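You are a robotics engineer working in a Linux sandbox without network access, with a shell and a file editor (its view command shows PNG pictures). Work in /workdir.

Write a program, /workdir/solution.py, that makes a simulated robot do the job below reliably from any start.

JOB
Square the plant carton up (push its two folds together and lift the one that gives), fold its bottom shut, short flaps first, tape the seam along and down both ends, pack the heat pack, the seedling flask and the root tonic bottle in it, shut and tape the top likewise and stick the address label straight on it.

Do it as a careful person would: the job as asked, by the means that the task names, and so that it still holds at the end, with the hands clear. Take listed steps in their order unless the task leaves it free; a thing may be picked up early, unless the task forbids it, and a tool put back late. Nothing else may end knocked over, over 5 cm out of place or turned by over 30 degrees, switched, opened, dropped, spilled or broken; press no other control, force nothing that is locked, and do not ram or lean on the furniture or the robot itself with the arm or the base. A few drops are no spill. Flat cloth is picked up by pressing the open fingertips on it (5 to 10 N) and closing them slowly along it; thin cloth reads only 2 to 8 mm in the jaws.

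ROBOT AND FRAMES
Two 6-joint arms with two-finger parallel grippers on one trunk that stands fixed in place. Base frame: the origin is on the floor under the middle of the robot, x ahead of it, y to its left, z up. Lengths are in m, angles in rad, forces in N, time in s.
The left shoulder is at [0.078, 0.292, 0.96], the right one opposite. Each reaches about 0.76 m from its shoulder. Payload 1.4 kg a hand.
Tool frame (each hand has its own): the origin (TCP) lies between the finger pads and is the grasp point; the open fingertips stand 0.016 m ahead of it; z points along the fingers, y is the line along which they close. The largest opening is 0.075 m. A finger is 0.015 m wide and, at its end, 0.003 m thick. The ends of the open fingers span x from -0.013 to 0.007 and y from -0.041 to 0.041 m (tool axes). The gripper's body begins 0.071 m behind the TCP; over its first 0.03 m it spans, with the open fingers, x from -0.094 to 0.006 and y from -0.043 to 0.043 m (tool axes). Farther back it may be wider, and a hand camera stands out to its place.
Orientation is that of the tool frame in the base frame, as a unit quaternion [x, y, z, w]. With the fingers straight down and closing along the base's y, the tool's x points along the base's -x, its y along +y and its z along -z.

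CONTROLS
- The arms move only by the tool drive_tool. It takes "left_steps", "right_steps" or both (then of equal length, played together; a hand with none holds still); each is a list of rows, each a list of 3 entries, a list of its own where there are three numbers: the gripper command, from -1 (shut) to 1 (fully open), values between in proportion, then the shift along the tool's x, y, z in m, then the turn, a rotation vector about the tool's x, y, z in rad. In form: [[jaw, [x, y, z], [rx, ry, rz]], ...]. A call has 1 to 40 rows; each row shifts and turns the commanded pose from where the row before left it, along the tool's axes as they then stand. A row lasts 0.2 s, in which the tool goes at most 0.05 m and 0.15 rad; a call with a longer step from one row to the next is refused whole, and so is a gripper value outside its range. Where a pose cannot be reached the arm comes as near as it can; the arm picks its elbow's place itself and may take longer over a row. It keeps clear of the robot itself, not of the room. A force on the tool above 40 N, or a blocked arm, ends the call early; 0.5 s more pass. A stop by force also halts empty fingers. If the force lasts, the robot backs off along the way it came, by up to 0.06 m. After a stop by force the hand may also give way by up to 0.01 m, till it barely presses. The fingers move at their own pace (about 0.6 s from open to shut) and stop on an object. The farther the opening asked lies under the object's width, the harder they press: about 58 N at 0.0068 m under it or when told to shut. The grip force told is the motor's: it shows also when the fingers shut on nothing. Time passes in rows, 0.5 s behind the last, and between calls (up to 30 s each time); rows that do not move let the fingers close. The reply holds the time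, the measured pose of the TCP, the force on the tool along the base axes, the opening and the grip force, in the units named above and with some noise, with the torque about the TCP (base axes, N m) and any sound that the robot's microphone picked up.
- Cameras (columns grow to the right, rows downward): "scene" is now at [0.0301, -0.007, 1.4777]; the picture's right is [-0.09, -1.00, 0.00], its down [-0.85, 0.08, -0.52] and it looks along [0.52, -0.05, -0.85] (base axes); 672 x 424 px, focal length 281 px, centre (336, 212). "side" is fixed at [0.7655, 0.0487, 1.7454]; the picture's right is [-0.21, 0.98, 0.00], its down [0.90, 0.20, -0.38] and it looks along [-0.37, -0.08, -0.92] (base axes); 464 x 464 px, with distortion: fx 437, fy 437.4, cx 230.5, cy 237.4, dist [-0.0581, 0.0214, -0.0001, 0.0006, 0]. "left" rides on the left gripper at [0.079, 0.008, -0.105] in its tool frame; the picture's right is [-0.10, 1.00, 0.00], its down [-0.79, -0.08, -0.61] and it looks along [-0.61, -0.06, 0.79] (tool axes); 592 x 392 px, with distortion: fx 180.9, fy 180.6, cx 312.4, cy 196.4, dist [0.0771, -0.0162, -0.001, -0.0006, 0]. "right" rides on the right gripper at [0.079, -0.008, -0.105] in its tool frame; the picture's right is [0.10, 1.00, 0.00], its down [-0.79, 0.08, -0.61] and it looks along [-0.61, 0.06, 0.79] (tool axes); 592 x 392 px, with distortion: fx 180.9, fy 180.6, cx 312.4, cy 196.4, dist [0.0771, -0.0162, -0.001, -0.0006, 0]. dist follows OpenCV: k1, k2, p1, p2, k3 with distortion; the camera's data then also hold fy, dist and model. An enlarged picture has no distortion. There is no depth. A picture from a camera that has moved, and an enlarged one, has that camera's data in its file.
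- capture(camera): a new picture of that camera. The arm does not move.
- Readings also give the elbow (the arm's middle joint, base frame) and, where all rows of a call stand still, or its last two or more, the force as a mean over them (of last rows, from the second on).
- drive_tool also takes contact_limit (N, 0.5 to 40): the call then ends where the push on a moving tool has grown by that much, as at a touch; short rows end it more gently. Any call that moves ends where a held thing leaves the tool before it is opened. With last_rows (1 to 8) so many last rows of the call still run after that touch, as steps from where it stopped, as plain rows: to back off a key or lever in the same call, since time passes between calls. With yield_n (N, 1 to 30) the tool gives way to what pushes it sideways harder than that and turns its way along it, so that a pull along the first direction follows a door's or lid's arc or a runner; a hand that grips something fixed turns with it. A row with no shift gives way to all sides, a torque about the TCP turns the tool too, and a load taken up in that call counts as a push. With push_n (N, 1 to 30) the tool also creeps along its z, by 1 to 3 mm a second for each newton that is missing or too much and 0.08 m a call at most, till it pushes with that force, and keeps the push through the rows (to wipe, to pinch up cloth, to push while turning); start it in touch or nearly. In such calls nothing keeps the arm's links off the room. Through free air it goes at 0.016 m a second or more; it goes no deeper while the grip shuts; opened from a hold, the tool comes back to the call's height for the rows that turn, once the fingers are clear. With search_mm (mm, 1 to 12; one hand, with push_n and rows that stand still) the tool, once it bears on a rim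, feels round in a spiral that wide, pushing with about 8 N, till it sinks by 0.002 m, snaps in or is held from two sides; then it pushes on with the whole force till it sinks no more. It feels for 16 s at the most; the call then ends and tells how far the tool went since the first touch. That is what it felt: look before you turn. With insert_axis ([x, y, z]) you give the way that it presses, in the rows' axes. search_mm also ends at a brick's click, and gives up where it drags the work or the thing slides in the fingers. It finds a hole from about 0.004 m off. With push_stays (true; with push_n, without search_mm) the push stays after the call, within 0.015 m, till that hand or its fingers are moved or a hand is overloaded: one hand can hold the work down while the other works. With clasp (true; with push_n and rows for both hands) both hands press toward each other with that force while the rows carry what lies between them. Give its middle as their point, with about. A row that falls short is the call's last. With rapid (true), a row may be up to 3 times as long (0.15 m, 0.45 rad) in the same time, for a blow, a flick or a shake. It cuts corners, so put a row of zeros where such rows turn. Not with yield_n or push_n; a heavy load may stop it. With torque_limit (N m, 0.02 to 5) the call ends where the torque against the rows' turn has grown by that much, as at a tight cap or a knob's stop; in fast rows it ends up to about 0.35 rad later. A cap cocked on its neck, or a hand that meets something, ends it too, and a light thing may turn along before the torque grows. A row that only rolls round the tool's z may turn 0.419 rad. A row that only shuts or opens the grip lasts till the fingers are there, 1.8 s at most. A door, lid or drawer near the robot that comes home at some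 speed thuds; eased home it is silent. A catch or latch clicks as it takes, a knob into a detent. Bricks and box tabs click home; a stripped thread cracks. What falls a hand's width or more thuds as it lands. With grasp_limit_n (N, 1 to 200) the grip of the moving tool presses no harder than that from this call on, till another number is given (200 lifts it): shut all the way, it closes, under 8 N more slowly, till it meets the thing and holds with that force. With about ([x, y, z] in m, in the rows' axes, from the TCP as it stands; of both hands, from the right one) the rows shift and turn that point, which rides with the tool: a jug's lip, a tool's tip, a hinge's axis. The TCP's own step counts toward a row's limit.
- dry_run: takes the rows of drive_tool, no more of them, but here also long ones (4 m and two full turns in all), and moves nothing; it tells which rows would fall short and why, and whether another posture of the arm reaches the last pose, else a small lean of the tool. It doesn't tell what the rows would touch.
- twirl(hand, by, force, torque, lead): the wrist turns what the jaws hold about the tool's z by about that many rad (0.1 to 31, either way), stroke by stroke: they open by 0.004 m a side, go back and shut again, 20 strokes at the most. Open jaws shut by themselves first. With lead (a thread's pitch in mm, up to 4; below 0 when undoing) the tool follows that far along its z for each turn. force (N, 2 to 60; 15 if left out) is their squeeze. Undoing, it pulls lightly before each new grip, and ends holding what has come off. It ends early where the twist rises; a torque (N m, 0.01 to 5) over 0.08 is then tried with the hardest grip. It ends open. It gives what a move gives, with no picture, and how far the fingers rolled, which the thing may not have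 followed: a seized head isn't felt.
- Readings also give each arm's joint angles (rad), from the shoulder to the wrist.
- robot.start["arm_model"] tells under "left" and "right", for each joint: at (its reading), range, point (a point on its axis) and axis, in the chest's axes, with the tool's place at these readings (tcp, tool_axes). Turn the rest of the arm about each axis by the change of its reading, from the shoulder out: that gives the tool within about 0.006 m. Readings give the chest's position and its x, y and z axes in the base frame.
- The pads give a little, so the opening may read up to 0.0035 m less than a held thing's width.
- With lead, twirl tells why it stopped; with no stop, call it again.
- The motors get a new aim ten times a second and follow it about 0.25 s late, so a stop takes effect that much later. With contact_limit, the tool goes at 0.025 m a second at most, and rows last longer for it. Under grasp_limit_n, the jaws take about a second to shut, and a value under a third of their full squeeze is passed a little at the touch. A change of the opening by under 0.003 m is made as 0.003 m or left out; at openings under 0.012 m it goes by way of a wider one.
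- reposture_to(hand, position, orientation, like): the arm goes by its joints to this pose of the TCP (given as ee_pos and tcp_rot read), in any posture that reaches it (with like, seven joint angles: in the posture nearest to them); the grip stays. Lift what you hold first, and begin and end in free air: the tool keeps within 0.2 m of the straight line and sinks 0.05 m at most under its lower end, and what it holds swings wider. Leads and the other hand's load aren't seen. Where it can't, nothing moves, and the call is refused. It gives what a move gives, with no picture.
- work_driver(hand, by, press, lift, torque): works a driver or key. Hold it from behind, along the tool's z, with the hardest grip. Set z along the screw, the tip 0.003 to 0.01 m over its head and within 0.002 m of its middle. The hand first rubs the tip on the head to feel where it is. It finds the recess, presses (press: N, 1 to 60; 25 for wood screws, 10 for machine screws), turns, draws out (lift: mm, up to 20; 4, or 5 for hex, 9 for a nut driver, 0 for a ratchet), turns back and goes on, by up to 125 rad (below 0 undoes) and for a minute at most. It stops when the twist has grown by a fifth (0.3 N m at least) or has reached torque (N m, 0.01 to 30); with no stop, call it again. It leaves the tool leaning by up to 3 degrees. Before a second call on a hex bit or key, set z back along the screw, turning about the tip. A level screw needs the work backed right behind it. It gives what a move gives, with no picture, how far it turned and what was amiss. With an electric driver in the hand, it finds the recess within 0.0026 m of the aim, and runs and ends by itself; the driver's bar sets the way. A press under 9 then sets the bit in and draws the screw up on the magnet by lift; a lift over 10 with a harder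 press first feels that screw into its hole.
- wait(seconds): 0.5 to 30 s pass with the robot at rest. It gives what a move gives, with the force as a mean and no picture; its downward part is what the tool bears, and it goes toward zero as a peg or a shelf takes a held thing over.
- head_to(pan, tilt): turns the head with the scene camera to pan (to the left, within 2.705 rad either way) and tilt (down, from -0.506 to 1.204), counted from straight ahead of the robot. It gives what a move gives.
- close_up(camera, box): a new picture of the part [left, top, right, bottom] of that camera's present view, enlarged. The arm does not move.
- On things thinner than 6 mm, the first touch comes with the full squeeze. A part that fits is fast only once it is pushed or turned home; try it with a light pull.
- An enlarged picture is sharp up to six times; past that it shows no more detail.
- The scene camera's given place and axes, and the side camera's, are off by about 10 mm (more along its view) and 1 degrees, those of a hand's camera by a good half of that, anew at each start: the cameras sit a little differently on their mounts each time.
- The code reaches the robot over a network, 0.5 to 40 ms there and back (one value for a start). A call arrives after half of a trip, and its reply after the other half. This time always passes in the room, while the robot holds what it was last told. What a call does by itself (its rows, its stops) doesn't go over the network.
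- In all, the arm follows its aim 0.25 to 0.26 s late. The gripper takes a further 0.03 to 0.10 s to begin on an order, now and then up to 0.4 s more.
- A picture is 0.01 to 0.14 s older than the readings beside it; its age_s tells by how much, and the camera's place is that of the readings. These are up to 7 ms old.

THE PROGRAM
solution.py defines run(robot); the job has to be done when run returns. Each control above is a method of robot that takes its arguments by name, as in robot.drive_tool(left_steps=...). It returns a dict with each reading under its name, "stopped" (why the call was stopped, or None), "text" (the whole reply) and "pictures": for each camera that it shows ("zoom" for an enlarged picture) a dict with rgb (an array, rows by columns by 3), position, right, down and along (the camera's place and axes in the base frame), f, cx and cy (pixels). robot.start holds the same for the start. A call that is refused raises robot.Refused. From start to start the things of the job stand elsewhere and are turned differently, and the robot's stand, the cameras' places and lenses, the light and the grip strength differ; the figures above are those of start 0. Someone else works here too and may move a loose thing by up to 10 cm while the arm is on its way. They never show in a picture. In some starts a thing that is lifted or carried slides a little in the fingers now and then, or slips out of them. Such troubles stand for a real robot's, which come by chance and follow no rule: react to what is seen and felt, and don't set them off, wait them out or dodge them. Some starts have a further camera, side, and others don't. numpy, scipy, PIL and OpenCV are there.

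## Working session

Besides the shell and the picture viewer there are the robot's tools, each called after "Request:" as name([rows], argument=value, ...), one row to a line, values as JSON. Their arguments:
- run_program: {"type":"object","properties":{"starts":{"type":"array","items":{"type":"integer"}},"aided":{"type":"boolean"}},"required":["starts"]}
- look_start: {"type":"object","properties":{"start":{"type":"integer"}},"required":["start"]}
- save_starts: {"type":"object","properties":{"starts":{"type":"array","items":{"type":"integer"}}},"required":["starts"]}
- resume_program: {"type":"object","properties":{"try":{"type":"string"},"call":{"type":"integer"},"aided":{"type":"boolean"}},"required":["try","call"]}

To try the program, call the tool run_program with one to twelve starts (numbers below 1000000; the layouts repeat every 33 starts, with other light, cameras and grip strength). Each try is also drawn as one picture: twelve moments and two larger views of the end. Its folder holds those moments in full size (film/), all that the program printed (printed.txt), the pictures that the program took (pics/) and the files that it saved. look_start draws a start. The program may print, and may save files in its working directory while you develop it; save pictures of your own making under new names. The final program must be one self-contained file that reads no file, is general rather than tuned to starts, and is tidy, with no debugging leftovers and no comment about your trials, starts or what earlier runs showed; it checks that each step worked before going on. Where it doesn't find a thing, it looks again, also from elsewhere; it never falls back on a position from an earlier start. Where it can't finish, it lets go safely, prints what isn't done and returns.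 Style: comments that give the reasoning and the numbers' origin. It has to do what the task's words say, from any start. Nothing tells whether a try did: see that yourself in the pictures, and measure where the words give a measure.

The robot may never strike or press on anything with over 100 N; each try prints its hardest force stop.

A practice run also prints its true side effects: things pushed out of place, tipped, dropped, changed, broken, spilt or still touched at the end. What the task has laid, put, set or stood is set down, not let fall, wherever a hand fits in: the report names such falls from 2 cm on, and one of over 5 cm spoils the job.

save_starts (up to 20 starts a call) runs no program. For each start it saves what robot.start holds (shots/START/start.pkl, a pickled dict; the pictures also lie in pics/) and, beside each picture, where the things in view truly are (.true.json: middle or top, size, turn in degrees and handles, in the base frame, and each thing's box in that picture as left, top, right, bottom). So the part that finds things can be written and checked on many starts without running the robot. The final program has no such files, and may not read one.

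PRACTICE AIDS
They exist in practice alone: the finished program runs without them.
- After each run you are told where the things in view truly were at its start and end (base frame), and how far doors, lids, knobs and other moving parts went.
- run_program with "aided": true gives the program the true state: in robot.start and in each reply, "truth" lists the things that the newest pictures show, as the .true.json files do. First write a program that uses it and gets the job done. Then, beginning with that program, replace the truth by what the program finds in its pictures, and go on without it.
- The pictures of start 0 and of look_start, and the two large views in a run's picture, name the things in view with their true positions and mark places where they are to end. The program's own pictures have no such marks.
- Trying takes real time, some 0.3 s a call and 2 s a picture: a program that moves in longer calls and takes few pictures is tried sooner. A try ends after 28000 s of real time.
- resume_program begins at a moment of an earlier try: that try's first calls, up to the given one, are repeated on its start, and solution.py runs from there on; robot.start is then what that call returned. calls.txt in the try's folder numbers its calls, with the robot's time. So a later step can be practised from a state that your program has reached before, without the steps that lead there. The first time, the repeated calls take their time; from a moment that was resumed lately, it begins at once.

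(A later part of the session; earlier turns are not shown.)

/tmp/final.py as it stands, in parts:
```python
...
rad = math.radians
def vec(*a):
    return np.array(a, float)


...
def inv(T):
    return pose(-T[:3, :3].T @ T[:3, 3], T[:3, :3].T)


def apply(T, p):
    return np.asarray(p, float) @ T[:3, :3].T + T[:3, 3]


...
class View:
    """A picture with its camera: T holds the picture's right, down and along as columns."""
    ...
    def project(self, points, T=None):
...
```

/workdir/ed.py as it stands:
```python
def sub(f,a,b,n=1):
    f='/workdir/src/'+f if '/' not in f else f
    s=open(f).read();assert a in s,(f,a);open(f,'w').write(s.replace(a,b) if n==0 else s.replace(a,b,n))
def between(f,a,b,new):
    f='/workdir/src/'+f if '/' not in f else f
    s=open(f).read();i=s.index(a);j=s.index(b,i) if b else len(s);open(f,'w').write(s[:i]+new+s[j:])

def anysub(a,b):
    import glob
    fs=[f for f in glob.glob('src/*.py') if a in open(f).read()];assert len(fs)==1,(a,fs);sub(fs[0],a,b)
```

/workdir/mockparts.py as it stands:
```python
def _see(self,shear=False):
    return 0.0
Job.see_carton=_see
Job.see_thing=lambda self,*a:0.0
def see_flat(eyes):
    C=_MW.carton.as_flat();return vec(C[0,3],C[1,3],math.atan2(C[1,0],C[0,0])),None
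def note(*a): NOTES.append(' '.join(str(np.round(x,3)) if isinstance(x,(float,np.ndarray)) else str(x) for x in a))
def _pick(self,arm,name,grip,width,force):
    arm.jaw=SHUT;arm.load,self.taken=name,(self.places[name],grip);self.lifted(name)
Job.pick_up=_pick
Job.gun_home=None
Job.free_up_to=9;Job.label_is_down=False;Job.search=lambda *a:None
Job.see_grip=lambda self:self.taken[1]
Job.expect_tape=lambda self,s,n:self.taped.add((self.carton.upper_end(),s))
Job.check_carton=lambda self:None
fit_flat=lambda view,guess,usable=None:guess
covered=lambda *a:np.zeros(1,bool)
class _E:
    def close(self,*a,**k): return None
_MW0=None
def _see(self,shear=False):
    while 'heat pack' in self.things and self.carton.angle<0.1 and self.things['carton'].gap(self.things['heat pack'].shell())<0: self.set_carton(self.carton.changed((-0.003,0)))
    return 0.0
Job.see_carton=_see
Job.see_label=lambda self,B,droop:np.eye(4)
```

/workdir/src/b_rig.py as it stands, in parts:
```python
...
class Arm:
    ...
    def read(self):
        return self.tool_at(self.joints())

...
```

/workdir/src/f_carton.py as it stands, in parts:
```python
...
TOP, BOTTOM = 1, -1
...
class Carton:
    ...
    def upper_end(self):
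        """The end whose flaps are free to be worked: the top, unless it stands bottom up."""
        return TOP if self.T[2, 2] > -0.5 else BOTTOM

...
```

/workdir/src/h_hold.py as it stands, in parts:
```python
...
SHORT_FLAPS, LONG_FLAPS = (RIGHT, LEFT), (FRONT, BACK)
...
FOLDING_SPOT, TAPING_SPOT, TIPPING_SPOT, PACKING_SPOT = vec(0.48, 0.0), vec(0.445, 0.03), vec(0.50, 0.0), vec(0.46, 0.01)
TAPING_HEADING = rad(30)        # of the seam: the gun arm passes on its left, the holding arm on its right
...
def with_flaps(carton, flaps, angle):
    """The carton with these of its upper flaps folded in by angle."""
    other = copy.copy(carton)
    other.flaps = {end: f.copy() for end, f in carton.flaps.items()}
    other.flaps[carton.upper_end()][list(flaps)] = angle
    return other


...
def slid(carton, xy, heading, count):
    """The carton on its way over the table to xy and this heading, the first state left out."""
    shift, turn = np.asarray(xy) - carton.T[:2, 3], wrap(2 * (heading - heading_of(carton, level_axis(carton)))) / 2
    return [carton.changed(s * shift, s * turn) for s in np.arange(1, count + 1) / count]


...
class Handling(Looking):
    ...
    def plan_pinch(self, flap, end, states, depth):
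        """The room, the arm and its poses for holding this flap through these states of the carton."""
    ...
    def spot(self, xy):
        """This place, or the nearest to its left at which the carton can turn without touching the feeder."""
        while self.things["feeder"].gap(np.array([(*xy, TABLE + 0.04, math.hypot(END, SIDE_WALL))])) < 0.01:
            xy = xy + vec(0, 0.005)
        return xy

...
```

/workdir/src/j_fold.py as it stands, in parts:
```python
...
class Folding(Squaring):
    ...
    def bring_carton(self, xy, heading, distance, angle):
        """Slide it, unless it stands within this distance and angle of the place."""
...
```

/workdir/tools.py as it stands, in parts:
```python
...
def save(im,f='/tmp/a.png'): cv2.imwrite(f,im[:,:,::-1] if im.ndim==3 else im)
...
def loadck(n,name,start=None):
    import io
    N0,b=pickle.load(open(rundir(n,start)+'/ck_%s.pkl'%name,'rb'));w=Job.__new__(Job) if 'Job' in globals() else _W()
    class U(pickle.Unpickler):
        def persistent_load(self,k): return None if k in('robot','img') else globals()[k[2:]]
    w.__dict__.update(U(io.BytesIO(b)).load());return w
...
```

```bash
cd /workdir && cat src/j_fold.py src/m_label.py
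```

```text
# ---------------------------------------------------------- folding the flaps


def creasing_pose(hand, carton, lean, inward, up):
    """Fingers down astride a short wall, their middle this far inward and up from its rim; the hand leans back by lean."""
    s = SIDE[hand]
    return level_frame(carton) @ tip_pose(vec(-0.015, s * (END - BOARD / 2 - inward), HEIGHT / 2 - BOARD + up),
                                          rot(EY, -lean) @ rot(EX, -s * rad(8)) @ frame(-UP, EY))


class Folding(Squaring):
    """The flaps are worked so that the forces cancel, for the light carton slides or tips under a newton."""

    def right_carton(self, xy, heading):
        """From standing on an end wall: tip it over by the uppermost flap and let it down on its bottom.

        The flap bends along, which spares the wrist a third of the turn.
        """
        self.bring_carton(TIPPING_SPOT, math.pi / 2, 0.05, rad(25))
        carton, flap = self.carton, RIGHT if self.carton.T[2, 0] < 0 else LEFT
        axis, states = level_frame(carton, 1)[:3, 1], []
        for s in np.linspace(0, 1, 17):
            R = rot(UP, s * s * wrap(heading + math.pi / 2 - heading_of(carton, 1))) @ rot(axis, s * math.pi / 2)
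            states.append(Carton(R @ carton.T[:3, :3], carton.T[:2, 3] + s * (np.asarray(xy) - carton.T[:2, 3]), carton.angle, carton.flaps))
            states[-1].flaps[TOP][flap] = rad(24) * s
        _, arm, way = self.plan_pinch(flap, TOP, states, 0.02)
        upright = with_flaps(states[-1], [flap], rad(5))
        self.pinch_flap(arm, way[0], flap, TOP)
        self.set_carton(carton, upright, with_flaps(upright, [flap], rad(30)))      # if the flap slips out, it stays bent
        self.rig.play({arm: way[1:9]})
        if DEBUG: DEBUG("half")
        self.rig.play({arm: through(arm.aim, way[9:], 0.015)})
        if DEBUG: DEBUG("down")
        if not arm.is_squeezing():
            raise Mishap("the flap has slipped from the jaws")
        self.leave_flap(arm, upright, flap)

    def open_short_flaps(self):
        """A short flap that leans in is in the way of packing. Bent back by as much, it comes to rest about upright."""
        for flap in SHORT_FLAPS:
            if (now := self.carton.flaps[TOP][flap]) > rad(15):
                states = [with_flaps(self.carton, [flap], angle) for angle in np.linspace(now, rad(-16), 9)]
                _, arm, way = self.plan_pinch(flap, TOP, states, 0.02)
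                self.pinch_flap(arm, way[0], flap, TOP)
                arm.move(*way[1:], push=-3 * UP)
                self.rig.call("wait", seconds=SET_TIME)
                arm.move(*way[-2:4:-1])
                self.leave_flap(arm, states[5], flap)
                self.look_round()

    def crease_long_flap(self, flap, places, goal=None):
        """Pinch the flap and roll it about its crease, pressing down so that the carton does not roll along.

        That is done at the first of these places that leaves the wrist room; then the carton is slid on to its goal.
        """
        best, now = (-1.0,), self.carton.flaps[self.carton.upper_end()][flap]
        angles = [*np.linspace(now, rad(73), 13)[1:], *np.radians((65, 57, 49, 42))]        # it springs back by two fifths
        for place in places:
            states = [self.carton] + slid(self.carton, *place, 8)
            states += [with_flaps(states[-1], [flap], angle) for angle in angles]
            states += slid(states[-1], *(goal or place), 8)
            best = max(best, (*self.plan_pinch(flap, self.carton.upper_end(), states, 0.015), states), key=lambda b: b[0])
            note("crease", place, best[0])
            if best[0] > 0.013:
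                break
        _, arm, way, states = best
        self.pinch_flap(arm, way[0], flap, self.carton.upper_end())
        arm.move(*way[1:9], step=0.012, turn=0.06)
        arm.move(arm.aim, push=-3 * UP)
        self.rig.play({arm: way[9:21]}, {arm: arm.push})
        note("rolled", apart(arm.read(), arm.aim))
        if apart(arm.read(), arm.aim)[0] > 0.018:
            back = 9 + np.argmin(np.abs(np.array(angles[:12]) - rad(25)))
            arm.move(*way[19:back - 1:-1])
            self.leave_flap(arm, states[back], flap, 0.03)
            raise Mishap("the hand was held up as it folded the flap")
        self.rig.call("wait", seconds=SET_TIME)
        if DEBUG: DEBUG("bent")
        arm.move(*way[21:25])
        arm.move(*way[25:], step=0.012, turn=0.06)
        arm.settle(0.002, 2)
        if DEBUG: DEBUG("back")
        self.leave_flap(arm, states[-1], flap, 0.02)

    def crease_far_flap(self):
        here, flap = self.carton.T[:2, 3], max(LONG_FLAPS, key=lambda flap: flap_frame(self.carton, flap, self.carton.upper_end())[0, 3])
        self.crease_long_flap(flap, [(here + d, rad(a)) for d in (vec(0, 0), vec(-0.02, 0)) for a in (90, 100, 80)])

    def crease_near_flap(self):
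        flap = min(LONG_FLAPS, key=lambda flap: self.carton.flaps[self.carton.upper_end()][flap])
        self.crease_long_flap(flap, [(self.spot(vec(x, 0.01)), rad(a)) for x in (0.46, 0.48, 0.50) for a in (60, 52, 68)],
                              (self.spot(TAPING_SPOT + (0.007, 0)), TAPING_HEADING))

    def bring_carton(self, xy, heading, distance, angle):
        """Slide it, unless it stands within this distance and angle of the place."""
        xy = self.spot(xy)
        for _ in range(3):
            turn = wrap(2 * (heading_of(self.carton, level_axis(self.carton)) - heading)) / 2
            if np.linalg.norm(self.carton.T[:2, 3] - xy) < distance and abs(turn) < angle:
                return
            self.slide_carton(xy, heading)
            self.look_round()

    def fold_short_flaps(self):
        """Fold both short flaps in, and pinch each against its wall so that it stays down."""
        self.bring_carton(FOLDING_SPOT, math.pi / 2, 0.025, rad(10))
        arms, wide, narrow = self.rig.arms, 0.05, 0.018
        way = ((-0.045, 0.04), (wide / 2 - 0.006, 0.04), (wide / 2 - 0.006, -0.035), (narrow / 2 - 0.006, -0.035))
        leans = {arm: next((lean for lean in np.radians((17, 22, 27)) if
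                            min(arm.margin(creasing_pose(arm.hand, self.carton, lean, *p)) for p in way) > 0.08), rad(32)) for arm in arms}

        def go(step, gap, force=0.0, pace=0.01):
            for arm in arms:
                arm.jaw = jaw_for(gap)
            self.rig.move_both(*(creasing_pose(arm.hand, self.carton, leans[arm], *way[step]) for arm in arms), step=pace,
                               pushes=[-force * UP] * 2)

        for arm in arms:
            arm.jaw, arm.push_at = jaw_for(wide), TIP_MIDDLE
            self.travel(arm, creasing_pose(arm.hand, self.carton, leans[arm], *way[0]))
            arm.settle(0.002)
        self.check_carton()
        go(1, wide)
        go(2, wide, 2)
        go(3, narrow, 1, 0.006)
        self.rig.call("wait", seconds=SET_TIME)
        if DEBUG: DEBUG("pinched")
        go(2, wide)
        go(1, wide, pace=0.02)
        self.set_carton(with_flaps(self.carton, SHORT_FLAPS, math.pi / 2))


# ------------------------------------------------------------------ the label
# It overhangs its feeder by 0.024 m, sticks at a touch, and bends across its length in thirds. The leaflet shows
# it at mid-length of one long flap, which it all but fills.

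LABEL_BEND, LABEL_HELD = 0.038, 0.013       # from its free end to the first bend, and to the fingertips
LABEL_DROOP = rad(10)                       # at each bend, when it is held by one end
LABEL_PLACE = pose((0, 0.036, 0))           # in the seam's frame


def end_grip(skew, roll):
    """The tool in the frame of the label's held third, which lies at its first bend."""
    return tip_pose(vec(LABEL_HELD - LABEL_BEND, 0, 0), pointing(skew, 0, roll), TIP_MIDDLE)


def label_grip(slope, skew, roll):
    """In the label's frame: the tool that holds its end bent up by slope, the fingers askew by skew."""
    return pose((LABEL_BEND - HALF["label"][0], 0, 0), rot(EY, slope)) @ end_grip(skew, roll)


def drooping_outline(B, bends):
    """Points, tangents and inward directions round the label whose held third lies in the frame B."""
    spine = np.cumsum([-LABEL_BEND * EX] + [LABEL_BEND * rot(EY, a) @ EX for a in np.cumsum((0, *bends))], 0)
    ring = apply(B, np.vstack([spine + HALF["label"][1] * EY, spine[::-1] - HALF["label"][1] * EY]))
    return along_edges([(a, b, ring.mean(0) - (a + b) / 2) for a, b in zip(ring, np.roll(ring, 1, 0))], 0.0045)


def fit_label(view, B, droop):
    """How the label has shifted and turned in its plane from the frame B, and the share of its outline that shows."""
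    white = colour_maps(view, plan_grid(0.3, 0.65, -0.2, 0.2, TABLE, 0.01))["white"]
    scale = view.f[0] / np.linalg.norm(B[:3, 3] - view.T[:3, 3])
    white = blur(cv2.morphologyEx(white, cv2.MORPH_CLOSE, np.ones((int(0.003 * scale) * 2 + 1,) * 2)), 0.7)     # without its print

    def made(x):
        return drooping_outline(B @ pose((x[0], x[1], 0), rot(UP, x[2])), x[3:] + droop)

    def fit(x):
        for reach in (0.012, 0.006, 0.003, 0.0015):
            ok, found, normal = find_edges(view, white, *made(x), max(1.5, reach * scale), 0.15)
            x = robust_fit(lambda x: np.sum((view.project(made(x)[0]) - found) * normal, 1)[ok],
                           x, (0.01, 0.01, 0.2, 0.001 + droop, 0.001 + droop), scale=max(0.5, reach * scale / 3))
        return pose((x[0], x[1], 0), rot(UP, x[2])), ok.mean()

    return max((fit(vec(0, 0.02 * turn, turn, 0, 0)) for turn in (0, -0.2, 0.2)), key=lambda fit: fit[1])


def laying_way(skew, roll):
    """In the label's final frame: its far end touches first, and the hand tips up as it sinks, to keep off the carton."""
    steep = math.asin(0.47 / math.cos(skew))
    return [tip_pose(vec(-0.04 - 0.004 * s, 0, z), rot(EY, rad(10) + s * (steep - rad(10))) @ pointing(skew, 0, roll), TIP_MIDDLE)
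            for s, z in ((0, 0.06), (0, 0.04), (0.35, 0.025), (0.75, 0.014), (1, 0.011))]


class Labelling(Packing):
    """The right hand takes the label by its free end, lays it on, and presses it down."""

    def label_way(self, slope, skew, roll):
        """To look from, to come in level with the jaws round the label's end, and to hold it."""
        L, grip = self.places["label"], label_grip(slope, skew, roll)
        level = tip_pose(vec(LABEL_HELD - 0.003 - HALF["label"][0], 0, 0.002), grip[:3, :3], TIP_MIDDLE)
        return [L @ T for T in (shifted(level, (-0.03, 0, 0.025)), shifted(level, (-0.03, 0, 0)), level, grip)]

    def plan_label(self, goal):
        arm, best = self.rig.right, (-1.0, None)
        for hold in [np.radians((slope, skew, roll)) for skew in (0, 15, -15, 30, -30) for slope in (25, 35, 15, 45, 5, 55) for roll in (90, -90)]:
            room = min(*(self.gap(arm, T, ("arm", "label"), 0.03) for T in self.label_way(*hold)),
                       *(self.gap(arm, goal @ T, ("arm", "label", "carton"), 0.0) for T in laying_way(*hold[1:])))
            best = max(best, (min(room, 0.008), hold), key=lambda b: b[0])
            if room >= 0.008:
                break
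        note("label plan", best[0], np.degrees(best[1]))
        return best[1]

    def take_label(self, goal):
        arm = self.rig.right
        arm.jaw, arm.push_at = jaw_for(0.03), TIP_MIDDLE
        self.reach_for("label", arm, lambda: self.label_way(*self.plan_label(goal))[::3])
        self.label_hold = self.plan_label(goal)
        way, back = self.label_way(*self.label_hold), -self.places["label"][:3, 0]
        self.travel(arm, way[0])
        arm.move(way[1])
        arm.settle()
        arm.move(way[2], step=0.008)
        arm.jaw = jaw_for(0.012)
        arm.move(way[3], step=0.005)
        arm.grip(SHUT, 10)
        self.lifted("label")
        arm.load = "label"
        self.held["right"] = placed_balls(inv(label_grip(*self.label_hold)),
                                          np.array([(x, y, -0.3 * (x + 0.02), 0.01) for x in (0, 0.055) for y in (-0.03, 0.03)]))
        arm.move(shifted(way[3], 0.01 * UP + 0.015 * back), shifted(way[3], 0.1 * UP + 0.04 * back), step=0.008)

    def see_label(self, B, droop):
        view = self.eyes.close(corners(B @ pose((LABEL_BEND / 2, 0, 0)), (0.09, 0.08)))
        shift, share = fit_label(view, B, droop)
        note("label", shift[:2, 3], math.degrees(yaw_of(shift)), "share %.2f" % share)
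        return shift if share > SEEN else None

    def stick_label(self):
        """A look at the label in the fingers tells how to aim, for it cannot be moved once it has touched."""
        arm, goal = self.rig.right, seam_frame(self.carton) @ LABEL_PLACE
        if arm.load is None:
            if "label" not in self.places:
                self.search("label")
            self.take_label(goal)
        way, grip = [goal @ T for T in laying_way(*self.label_hold[1:])], end_grip(*self.label_hold[1:])
        self.travel(arm, shifted(way[0], 0.03 * UP))
        self.check_carton()
        arm.move(way[0])
        arm.settle()
        if DEBUG: DEBUG("hover")
        shift = self.see_label(arm.read() @ inv(grip), LABEL_DROOP)
        arm.load, self.held["right"] = None, np.zeros((0, 4))
        if shift is None:
            raise Mishap("the label is not in the jaws")
        way = [T @ inv(grip) @ inv(shift) @ grip for T in way]
        arm.move(way[0])
        arm.settle()
        arm.move(*way[1:], step=0.005)
        arm.grip(jaw_for(0.008))
        back = -goal[:3, 0]
        arm.move(shifted(way[-1], 0.03 * back), step=0.005)
        arm.move_by(0.03 * back + 0.04 * UP)

    def label_on_carton(self):
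        """Its frame there, or None."""
        if "label" in self.places or self.rig.right.load:
            return None
        to_bend = pose((LABEL_BEND - HALF["label"][0], 0, 0))
        B = seam_frame(self.carton) @ LABEL_PLACE @ to_bend
        shift = self.see_label(B, 0.0)
        return None if shift is None else B @ shift @ inv(to_bend)

    def press_label(self):
        """Dab it down all over; a stroke would drag the light carton along."""
        arm, L = self.rig.right, self.label_on_carton()
        if L is None:
            raise Mishap("the label does not show on the carton")
        for opening in (0.0, 0.046):
            arm.jaw, arm.push_at = jaw_for(opening), FINGER_EDGE
            spots = [L @ hold_pose(x, 0, 55) for x in np.linspace(0.048, -0.048, 6)]
            self.travel(arm, shifted(spots[0], 0.025 * UP))
            self.rig.play({arm: [shifted(T, z * UP) for T in spots for z in (0.015, 0.004, 0, 0, 0, 0.004, 0.015)]},
                          {arm: [-force * UP for _ in spots for force in (0, 0, 4, 7, 7, 2, 0)]})
        arm.move_by(0.03 * UP)
        self.label_is_down = True
```

```bash
cd /workdir && cat > /tmp/t1.py <<'E'
exec(open('tools.py').read())
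def note(*a): pass
for run,start,ck in ((114,181,'6'),(114,184,'6'),(114,184,'15'),(112,146,'15'),(112,156,'15')):
    w=loadck(run,ck,start)
    flap = min(LONG_FLAPS, key=lambda flap: w.carton.flaps[w.carton.upper_end()][flap])
    now=w.carton.flaps[w.carton.upper_end()][flap]
    angles = [*np.linspace(now, rad(73), 13)[1:], *np.radians((65, 57, 49, 42))]
    out=[]
    for goal in ((vec(0.452,0.03),rad(30)),(vec(0.44,0.035),rad(32)),(vec(0.43,0.035),rad(32))):
        best=-1
        for place in [(w.spot(vec(x, 0.01)), rad(a)) for x in (0.46, 0.48, 0.50) for a in (60, 52, 68)]:
            states = [w.carton] + slid(w.carton, *place, 8)
            states += [with_flaps(states[-1], [flap], angle) for angle in angles]
            states += slid(states[-1], *goal, 8)
            r=w.plan_pinch(flap, w.carton.upper_end(), states, 0.015)
            if r[0]>best: best,h=r[0],r[1].hand
            if best>0.013: break
        out.append('%.3f %s'%(best,h))
    print(start,ck,'edge %.2f'%w.table_edge,out)
E
time python3 /tmp/t1.py
```

```text
181 6 edge 0.26 ['0.017 right', '0.017 right', '0.017 right']
184 6 edge 0.29 ['0.020 right', '0.020 right', '0.020 right']
184 15 edge 0.29 ['0.014 right', '0.008 right', '0.004 right']
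146 15 edge 0.34 ['0.013 right', '0.011 right', '0.004 right']
156 15 edge 0.29 ['0.014 right', '0.010 right', '0.004 right']
real	0m33.292s
user	0m33.412s
sys	0m0.060s
```

```bash
cd /workdir && python3 - <<'E'
exec(open('ed.py').read())
anysub('FOLDING_SPOT, TAPING_SPOT, TIPPING_SPOT, PACKING_SPOT = vec(0.48, 0.0), vec(0.445, 0.03), vec(0.50, 0.0), vec(0.46, 0.01)','FOLDING_SPOT, TIPPING_SPOT, PACKING_SPOT = vec(0.48, 0.0), vec(0.50, 0.0), vec(0.46, 0.01)')
anysub('TAPING_HEADING = rad(30) ','TAPING_HEADING = rad(32) ')
anysub('(self.spot(TAPING_SPOT + (0.007, 0)), TAPING_HEADING))','(self.taping_spot(), TAPING_HEADING))')
anysub('self.bring_carton(TAPING_SPOT, TAPING_HEADING, 0.015, rad(5))','self.bring_carton(self.taping_spot(), TAPING_HEADING, 0.014, rad(4))')
anysub('''    def slide_carton(self, xy, heading):''','''    def taping_spot(self):
        """The bottom's seam lies higher than the top's, so it must be nearer for the gun to reach its far end."""
        return self.spot(vec(max(0.432, self.table_edge + 0.09) if self.carton.upper_end() == BOTTOM else 0.45, 0.032))

    def slide_carton(self, xy, heading):''')
E
grep -n "TAPING_SPOT" src/*.py; ./md 114 181 6 2 "x"
```

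```text
resume try runs/114_start181 call 322
```

Request:
resume_program(try="runs/114_start181", call=322, aided=true)

```text
start 181: the program ran to its end; ended at 669 s after 116 calls; force stops 0; side effects: none; picture: runs/123_start181/film.png
truly, at the start (base frame, m): heat pack middle [0.571, 0.357, 0.751], turned -161.0 degrees; plant carton inside top [0.358, 0.151, 0.818], turned -95.0 degrees; seedling flask middle [0.329, 0.319, 0.779], turned -82.0 degrees; root tonic bottle middle [0.602, 0.172, 0.781], turned -155.0 degrees; address label middle [0.463, -0.21, 0.815], turned -90.0 degrees; plant carton back bottom flap middle [0.301, 0.006, 0.751], turned to 0.0 degrees (shut 90.0, open 0.0); plant carton left bottom flap middle [0.321, 0.19, 0.748], turned to 0.0 degrees (shut 90.0, open 0.0); plant carton back wall middle [0.395, -0.002, 0.751], turned to 178.0 degrees (shut 90.0, open 0.0); plant carton front bottom flap middle [0.314, 0.155, 0.742], turned to 0.0 degrees (shut 90.0, open 0.0); plant carton left wall middle [0.41, 0.182, 0.748], turned to 2.0 degrees (shut 90.0, open 0.0); plant carton back top flap middle [0.488, -0.01, 0.751], turned to 0.0 degrees (shut 90.0, open 0.0); plant carton left top flap middle [0.5, 0.174, 0.748], turned to 0.0 degrees (shut 90.0, open 0.0); green tape gun middle [0.457, 0.479, 0.769], turned 2.0 degrees; label feeder middle [0.489, -0.21, 0.777], turned -90.0 degrees; plant carton front top flap middle [0.501, 0.139, 0.742], turned to 0.0 degrees (shut 90.0, open 0.0)
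truly, at the end (base frame, m): plant carton middle [0.386, 0.099, 0.871], turned -149.0 degrees; heat pack middle [0.525, 0.492, 0.751], turned -157.0 degrees; plant carton inside top [0.425, 0.033, 0.921], turned -149.0 degrees; seedling flask middle [0.289, 0.491, 0.779], turned -47.0 degrees; root tonic bottle middle [0.394, 0.493, 0.781], turned -117.0 degrees; address label middle [0.463, -0.21, 0.815], turned -90.0 degrees; green tape gun middle [0.195, 0.73, 0.769], turned -13.0 degrees; parts block middle [0.358, -0.72, 0.748], turned -90.0 degrees; level float middle [0.358, -0.763, 0.789], turned -90.0 degrees; pot deck middle [0.468, -0.495, 0.754], turned -2.0 degrees; level tube middle [0.358, -0.812, 0.78], turned -90.0 degrees; watering trough middle [0.538, -0.74, 0.771], turned -90.0 degrees
truly, parts that move: plant carton back bottom flap turns from 90 (shut) to 0 (open) degrees: 0 at the start, -24.6 to 90.5 on the way, 90.5 at the end; plant carton left bottom flap turns from 90 (shut) to 0 (open) degrees: 0 at the start, 0 to 156.2 on the way, 93.2 at the end; plant carton back wall turns from 90 (shut) to 0 (open) degrees: 178 at the start, 45 to 178 on the way, 88.9 at the end; plant carton front bottom flap turns from 90 (shut) to 0 (open) degrees: 0 at the start, -1.4 to 90.4 on the way, 90.4 at the end; plant carton left wall turns from 90 (shut) to 0 (open) degrees: 2 at the start, 2 to 135 on the way, 91.1 at the end; plant carton back top flap turns from 90 (shut) to 0 (open) degrees: 0 at the start, 0 to 3.1 on the way, 0.2 at the end; plant carton left top flap turns from 90 (shut) to 0 (open) degrees: 0 at the start, 0 to 0 on the way, 0 at the end; plant carton front top flap turns from 90 (shut) to 0 (open) degrees: 0 at the start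, -1.2 to 1.4 on the way, 0.4 at the end
```

```bash
cd /workdir && ./lv | cut -c1-150 | tail -22; ./md 114 158 6 2 "x"
```

```text
[324] carton False [0.4812 0.0112 0.871 ] 89.01796513549377 [65260] fill 0.948 off 0.0000
[325] at flap [-0.0002 -0.0002 -0.0011]
[326] pinch 0.07 0.0032 14.5
[329] rolled (np.float64(0.0017534216595929864), np.float64(0.02248485189012157))
[336] carton False [0.4364 0.0289 0.871 ] 89.01796513549377 [32284] fill 0.954 off 0.0069
   T  [0.383, 0.097, 0.871] -148.0 90 {}
===== 7 shut and tape the bottom cpu 3
[345] last look gun 0.6741573033707865 0.0012555560741834833
[346] close in [ 0.001  -0.0011  0.0016]
[351] pick gun 0.022 0.022
[355] carton False [0.4383 0.0283 0.871 ] 89.01796513549377 [33701] fill 0.987 off 0.0025
[366] shut [0.0494 0.0059 0.0001]
[368] held [ 0.05    0.0014 -0.0022]
[371] grip [-0.0018  0.     -0.0102] roller [ 0.0023  0.     -0.0038] share 0.34
[389] rips near end 5
[390] grip [-0.0022  0.     -0.0106] roller [ 0.0028  0.     -0.0029] share 0.33
[398] rips top 7
[399] grip [-0.0025  0.     -0.0083] roller [ 0.0027 -0.      0.0046] share 0.27
[419] rips far end 4
[422] low way False
[433] carton False [0.4426 0.0326 0.871 ] 89.01796513549377 [37483] fill 0.961 off 0.0112
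   T  [0.386, 0.099, 0.871] -149.0 90 {}
resume try runs/114_start158 call 331
```

Request:
resume_program(try="runs/114_start158", call=331, aided=true)

```text
start 158: the program ran to its end; ended at 668 s after 121 calls; force stops 0; side effects: none; picture: runs/124_start158/film.png
truly, at the start (base frame, m): heat pack middle [0.633, 0.326, 0.751], turned 66.0 degrees; plant carton inside top [0.407, 0.161, 0.818], turned -89.0 degrees; seedling flask middle [0.474, 0.358, 0.779], turned 77.0 degrees; root tonic bottle middle [0.645, 0.145, 0.781], turned 169.0 degrees; address label middle [0.643, -0.194, 0.815], turned -104.0 degrees; plant carton left bottom flap middle [0.366, 0.195, 0.748], turned to 0.0 degrees (shut 90.0, open 0.0); plant carton front bottom flap middle [0.363, 0.16, 0.742], turned to 0.0 degrees (shut 90.0, open 0.0); plant carton left wall middle [0.456, 0.197, 0.748], turned to 2.0 degrees (shut 90.0, open 0.0); plant carton left top flap middle [0.546, 0.199, 0.748], turned to 0.0 degrees (shut 90.0, open 0.0); plant carton back bottom flap middle [0.366, 0.01, 0.751], turned to 0.0 degrees (shut 90.0, open 0.0); plant carton front top flap middle [0.55, 0.164, 0.742], turned to 0.0 degrees (shut 90.0, open 0.0); pot deck middle [0.568, -0.495, 0.754], turned -2.0 degrees; plant carton back wall middle [0.459, 0.012, 0.751], turned to 178.0 degrees (shut 90.0, open 0.0); plant carton right bottom flap middle [0.37, -0.025, 0.744], turned to -0.0 degrees (shut 90.0, open 0.0); plant carton right wall middle [0.46, -0.023, 0.744], turned to 2.0 degrees (shut 90.0, open 0.0); green tape gun middle [0.547, 0.481, 0.769], turned 1.0 degrees
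truly, at the end (base frame, m): plant carton middle [0.4, 0.098, 0.871], turned -149.0 degrees; heat pack middle [0.569, 0.494, 0.751], turned 21.0 degrees; plant carton inside top [0.439, 0.033, 0.921], turned -149.0 degrees; seedling flask middle [0.386, 0.494, 0.779], turned 113.0 degrees; root tonic bottle middle [0.471, 0.494, 0.781], turned -147.0 degrees; address label middle [0.643, -0.194, 0.815], turned -104.0 degrees; green tape gun middle [0.293, 0.732, 0.769], turned -24.0 degrees; parts block middle [0.458, -0.72, 0.748], turned -90.0 degrees; level float middle [0.458, -0.763, 0.789], turned -90.0 degrees; level tube middle [0.458, -0.812, 0.78], turned -90.0 degrees; pot deck middle [0.568, -0.495, 0.754], turned -2.0 degrees
truly, parts that move: plant carton left bottom flap turns from 90 (shut) to 0 (open) degrees: 0 at the start, 0 to 155 on the way, 93.2 at the end; plant carton front bottom flap turns from 90 (shut) to 0 (open) degrees: 0 at the start, -1.5 to 90.6 on the way, 90.5 at the end; plant carton left wall turns from 90 (shut) to 0 (open) degrees: 2 at the start, 2 to 135 on the way, 90.7 at the end; plant carton left top flap turns from 90 (shut) to 0 (open) degrees: 0 at the start, 0 to 0 on the way, 0 at the end; plant carton back bottom flap turns from 90 (shut) to 0 (open) degrees: 0 at the start, -21.2 to 90.5 on the way, 90.5 at the end; plant carton front top flap turns from 90 (shut) to 0 (open) degrees: 0 at the start, -0.9 to 2.3 on the way, 1.8 at the end; plant carton back wall turns from 90 (shut) to 0 (open) degrees: 178 at the start, 45 to 178 on the way, 89.3 at the end; plant carton right bottom flap turns from 90 (shut) to 0 (open) degrees: -0 at the start, -0.1 to 157.1 on the way, 94.5 at the end
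```

```bash
cd /workdir; ./lv | cut -c1-150 | tail -18
```

```text
[346] carton False [0.434  0.0295 0.871 ] 89.63661067714797 [34176] fill 0.956 off 0.0039
   T  [0.397, 0.095, 0.871] -148.0 90 {}
===== 7 shut and tape the bottom cpu 3
[355] last look gun 0.6853932584269663 0.0005795355771917256
[356] close in [-0.0013  0.0006  0.0025]
[361] pick gun 0.0219 0.022
[365] carton False [0.4359 0.0283 0.871 ] 89.63661067714797 [34843] fill 0.986 off 0.0019
[376] shut [ 0.0495  0.002  -0.0005]
[378] held [ 0.0499  0.0016 -0.0022]
[381] grip [-0.0049  0.     -0.0078] roller [ 0.0049 -0.      0.0073] share 0.28
[399] rips near end 5
[400] grip [-0.0042  0.     -0.0057] roller [ 0.0041 -0.      0.0072] share 0.26
[408] rips top 8
[409] grip [-0.0078  0.     -0.004 ] roller [ 0.0074 -0.      0.0111] share 0.25
[431] rips far end 3
[434] low way False
[447] carton False [0.439  0.0345 0.871 ] 89.63661067714797 [39116] fill 0.965 off 0.0084
   T  [0.4, 0.098, 0.871] -149.0 90 {}
```

```bash
cd /workdir
cat > /tmp/t2.py <<'E'
exec(open('tools.py').read())
D=pickle.load(open('lying.pkl','rb'))
import collections
print(collections.Counter((d[0],d[1],d[2],d[4]) for d in D))
print(D[0][6])
ims=[];seen=set()
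for run,start,name,call,cam,vd,t in D:
    v=View.__new__(View);v.__dict__.update(vd)
    c=np.array(t['centre']);u=v.project(c);d=apply(inv(v.T),c)[2];r=v.f[0]*0.075/d
    key=(run,start,cam,int(np.log2(r)*1.0))
    if key in seen or r<25 or (u<r*0.5).any() or (u>v.size-r*0.5).any(): continue
    seen.add(key)
    im=cv2.resize(cv2.getRectSubPix(v.rgb,(int(2*r),int(2*r)),tuple(map(float,u))),(190,190),interpolation=cv2.INTER_CUBIC)
    cv2.putText(im,'%d %d %s r%d'%(start,call,cam[:1],r),(2,12),0,0.4,(255,255,0));ims.append(im)
print(len(ims))
ims=ims[:24]
while len(ims)%6: ims.append(ims[0]*0)
save(np.vstack([np.hstack(ims[i:i+6]) for i in range(0,len(ims),6)]))
E
python3 /tmp/t2.py
```

```text
Counter({(114, 177, 'bottle', 'scene'): 60, (114, 159, 'flask', 'scene'): 50, (117, 163, 'flask', 'scene'): 50, (114, 190, 'heat pack', 'scene'): 40, (118, 186, 'flask', 'scene'): 37, (114, 159, 'flask', 'left'): 12, (117, 163, 'flask', 'left'): 12, (118, 186, 'flask', 'left'): 12, (114, 190, 'heat pack', 'left'): 11, (112, 147, 'bottle', 'left'): 2, (112, 147, 'bottle', 'right'): 1})
{'name': 'seedling flask', 'centre': [0.466, 0.258, 0.766], 'size': [0.053, 0.053, 0.079], 'yaw': 103.0, 'tilt': 89, 'foot_top_z': [0.728, 0.804]}
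16
```

View /tmp/a.png

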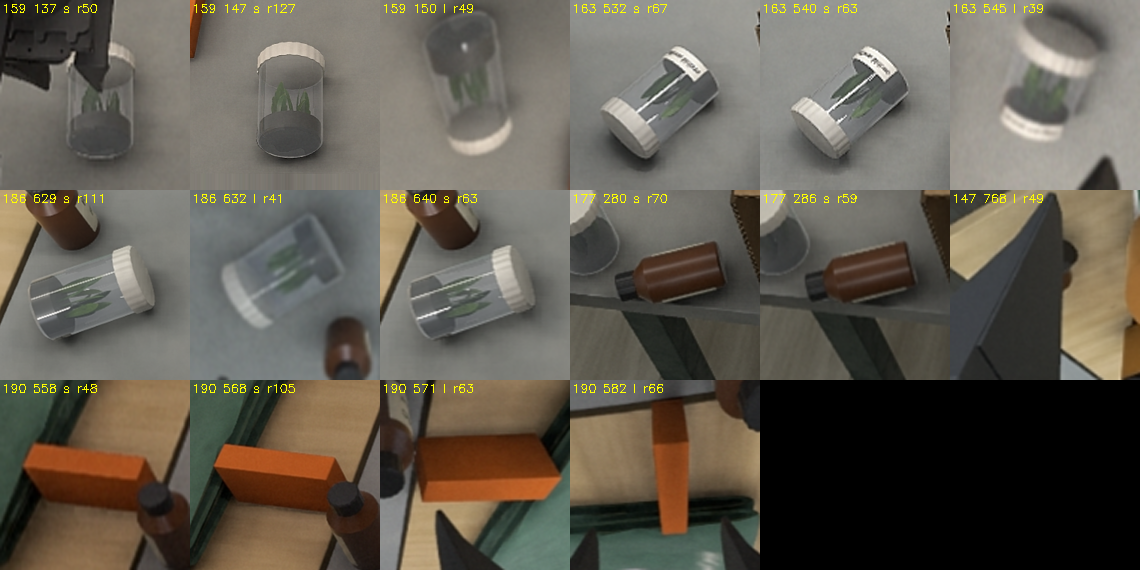

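```bash
cd /workdir && grep -n "\.rim()\|footprint()\|shell()\|FRAME_Z\|is_round\|find_thing(\|PARTS\|fit_parts(" src/[a-z]_*.py | cut -c1-175 | grep -v "^src/f_things\|^src/d_room"; sed -n '/^def corners/,/^$/p' src/*.py; ls runs/*/v_*.pkl | wc -l; ls runs/083*/views.pkl | wc -l; sed -n '/def views/,/^def /p' tools.py; sed -n '/^class Eyes/,/^def /p' src/e_cal.py
```

```text
src/g_job.py:81:        points = np.vstack([t.shell() for name, t in self.things.items() if name != "carton"] + [vec(9, 0, 0, 0)])
src/g_look.py:6:FOUND = {**dict.fromkeys(PARTS, SEEN), "flask": 0.8, "label": 0.8}      # at a new place: the white leaflet passes for these by 0.7
src/g_look.py:52:            self.put(name, flat_pose(*T[:2, 3], yaw_of(T), FRAME_Z[name]))
src/g_look.py:67:            view = self.eyes.close(np.vstack([corners(pose(T[:3, 3]), (STRAY, STRAY)), shape_of(name, T).rim()[:, :3]]))
src/g_look.py:70:        return find_thing(view, name, np.repeat(T[:2, 3], 2) + STRAY * vec(-1, 1, -1, 1))
src/g_look.py:90:            T, share = find_thing(view, name, (x0, x1, y - 0.21, y + 0.21))
src/g_look.py:96:            finds.append(find_thing(self.eyes.look(arm.hand), name, (x0, x1, y - 0.25, y + 0.25)))
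src/g_look.py:135:            if self.things[name].is_round:
src/h_square.py:40:        prints = [t.footprint() for name, t in self.things.items() if name in ("feeder", "gun")]
src/h_square.py:228:        items = np.vstack([self.things[name].shell() for name in ITEMS])
src/k_tape.py:80:        G, share = max((fit_parts(view, maps, ROLL_FACE, lambda x: gun(x + (slide, 0, tilt)), (0.01, 0.003, 0.1))
src/k_tape.py:124:                G = pose(vec(x, y, FRAME_Z["gun"]) - R @ ROLL, R)
src/l_pack.py:57:        turns = np.arange(0, 360, 12) if self.things[name].is_round else np.add.outer(skews, (0, 180)).ravel()
src/l_pack.py:77:        self.held["left"] = placed_balls(inv(grip), shape_of(name, pose()).shell())
src/l_pack.py:113:                 (((0, 0.03), (0, 0.042)) if self.things[name].is_round else ((0.02, 0.016), (0, 0.016), (-0.02, 0.016)))]
src/l_pack.py:121:        middles = [np.array([(*t.T[:3, 3], t.half[1] + 0.005)]) for t in others if t.is_round]
src/l_pack.py:124:                I = pose((x, y, FRAME_Z[name]), rot(UP, math.atan2(y - BASE_Y, x - BASE_X)))
src/l_pack.py:128:                    room = min(room, clearance(item.shell(), others) - 0.005, *map(item.gap, hands + middles),
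src/l_pack.py:156:            crowded = max(0, 0.035 - clearance(shape_of("heat pack", I).shell(), others))
src/l_pack.py:189:                (self.things[name].rim()[:, 1].min() < edge or self.plan_take(name, [PACKING[name][0]])[0] < 0.004)]
src/x_job.py:20:        for name in PARTS:
def corners(C, half, z0=0.0, z1=None):
    return apply(C, [(a * half[0], b * half[1], z) for a in (-1, 1) for b in (-1, 1)
                     for z in ([z0] if z1 is None else [z0, z1])])

1330
6
def views(n,start):
    out={}
    for tag,d,t,h,T in pickle.load(open(rundir(n,start)+'/views.pkl','rb')):
        v=View.__new__(View);v.__dict__.update(d);v.truth=t;v.hiding=h;v.tools=T;out[tag]=v
    return out
def tile(ims,cols,W,f='/tmp/a.png'):
class Eyes:
    """Pictures with their cameras' corrected places."""

    def __init__(self, rig):
        self.rig = rig
        self.fix = {"scene": np.eye(4)}     # scene: a correction in the base frame, as the head keeps still
        self.wide = {}                      # each camera's last whole view, without its picture's pixels
        self.mount = {}                     # hand: the true camera pose in the true tool frame

    def placed(self, camera, picture):
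        view = View(picture)
        if camera == "scene":
            view.T = self.fix["scene"] @ view.T
        else:
            told = inv(self.rig.arm(camera).motor_pose()) @ view.T
            view.T = self.rig.arm(camera).read() @ self.fix.get(camera, np.eye(4)) @ told
        return view

    def look(self, camera="scene"):
        picture = self.rig.picture(camera)
        self.wide[camera] = View(picture)
        if camera != "scene":
            self.mount[camera] = inv(self.rig.arm(camera).motor_pose()) @ self.wide[camera].T
        return self.placed(camera, picture)

    def lens(self, camera):
        """The camera's whole view as it now stands, to aim with; it holds no new picture."""
        view = copy.copy(self.wide[camera])
        if camera == "scene":
            view.T = self.fix["scene"] @ view.T
        else:
            view.T = self.rig.arm(camera).read() @ self.fix.get(camera, np.eye(4)) @ self.mount[camera]
        return view

    def close(self, points, camera="scene", margin=0.1):
        """An enlarged picture of these points, or None if they are out of view."""
        box = self.lens(camera).box_round(points, margin)
        if min(box[2] - box[0], box[3] - box[1]) < 12:
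            return None
        return self.placed(camera, self.rig.picture(camera, box))


def corners(C, half, z0=0.0, z1=None):
```

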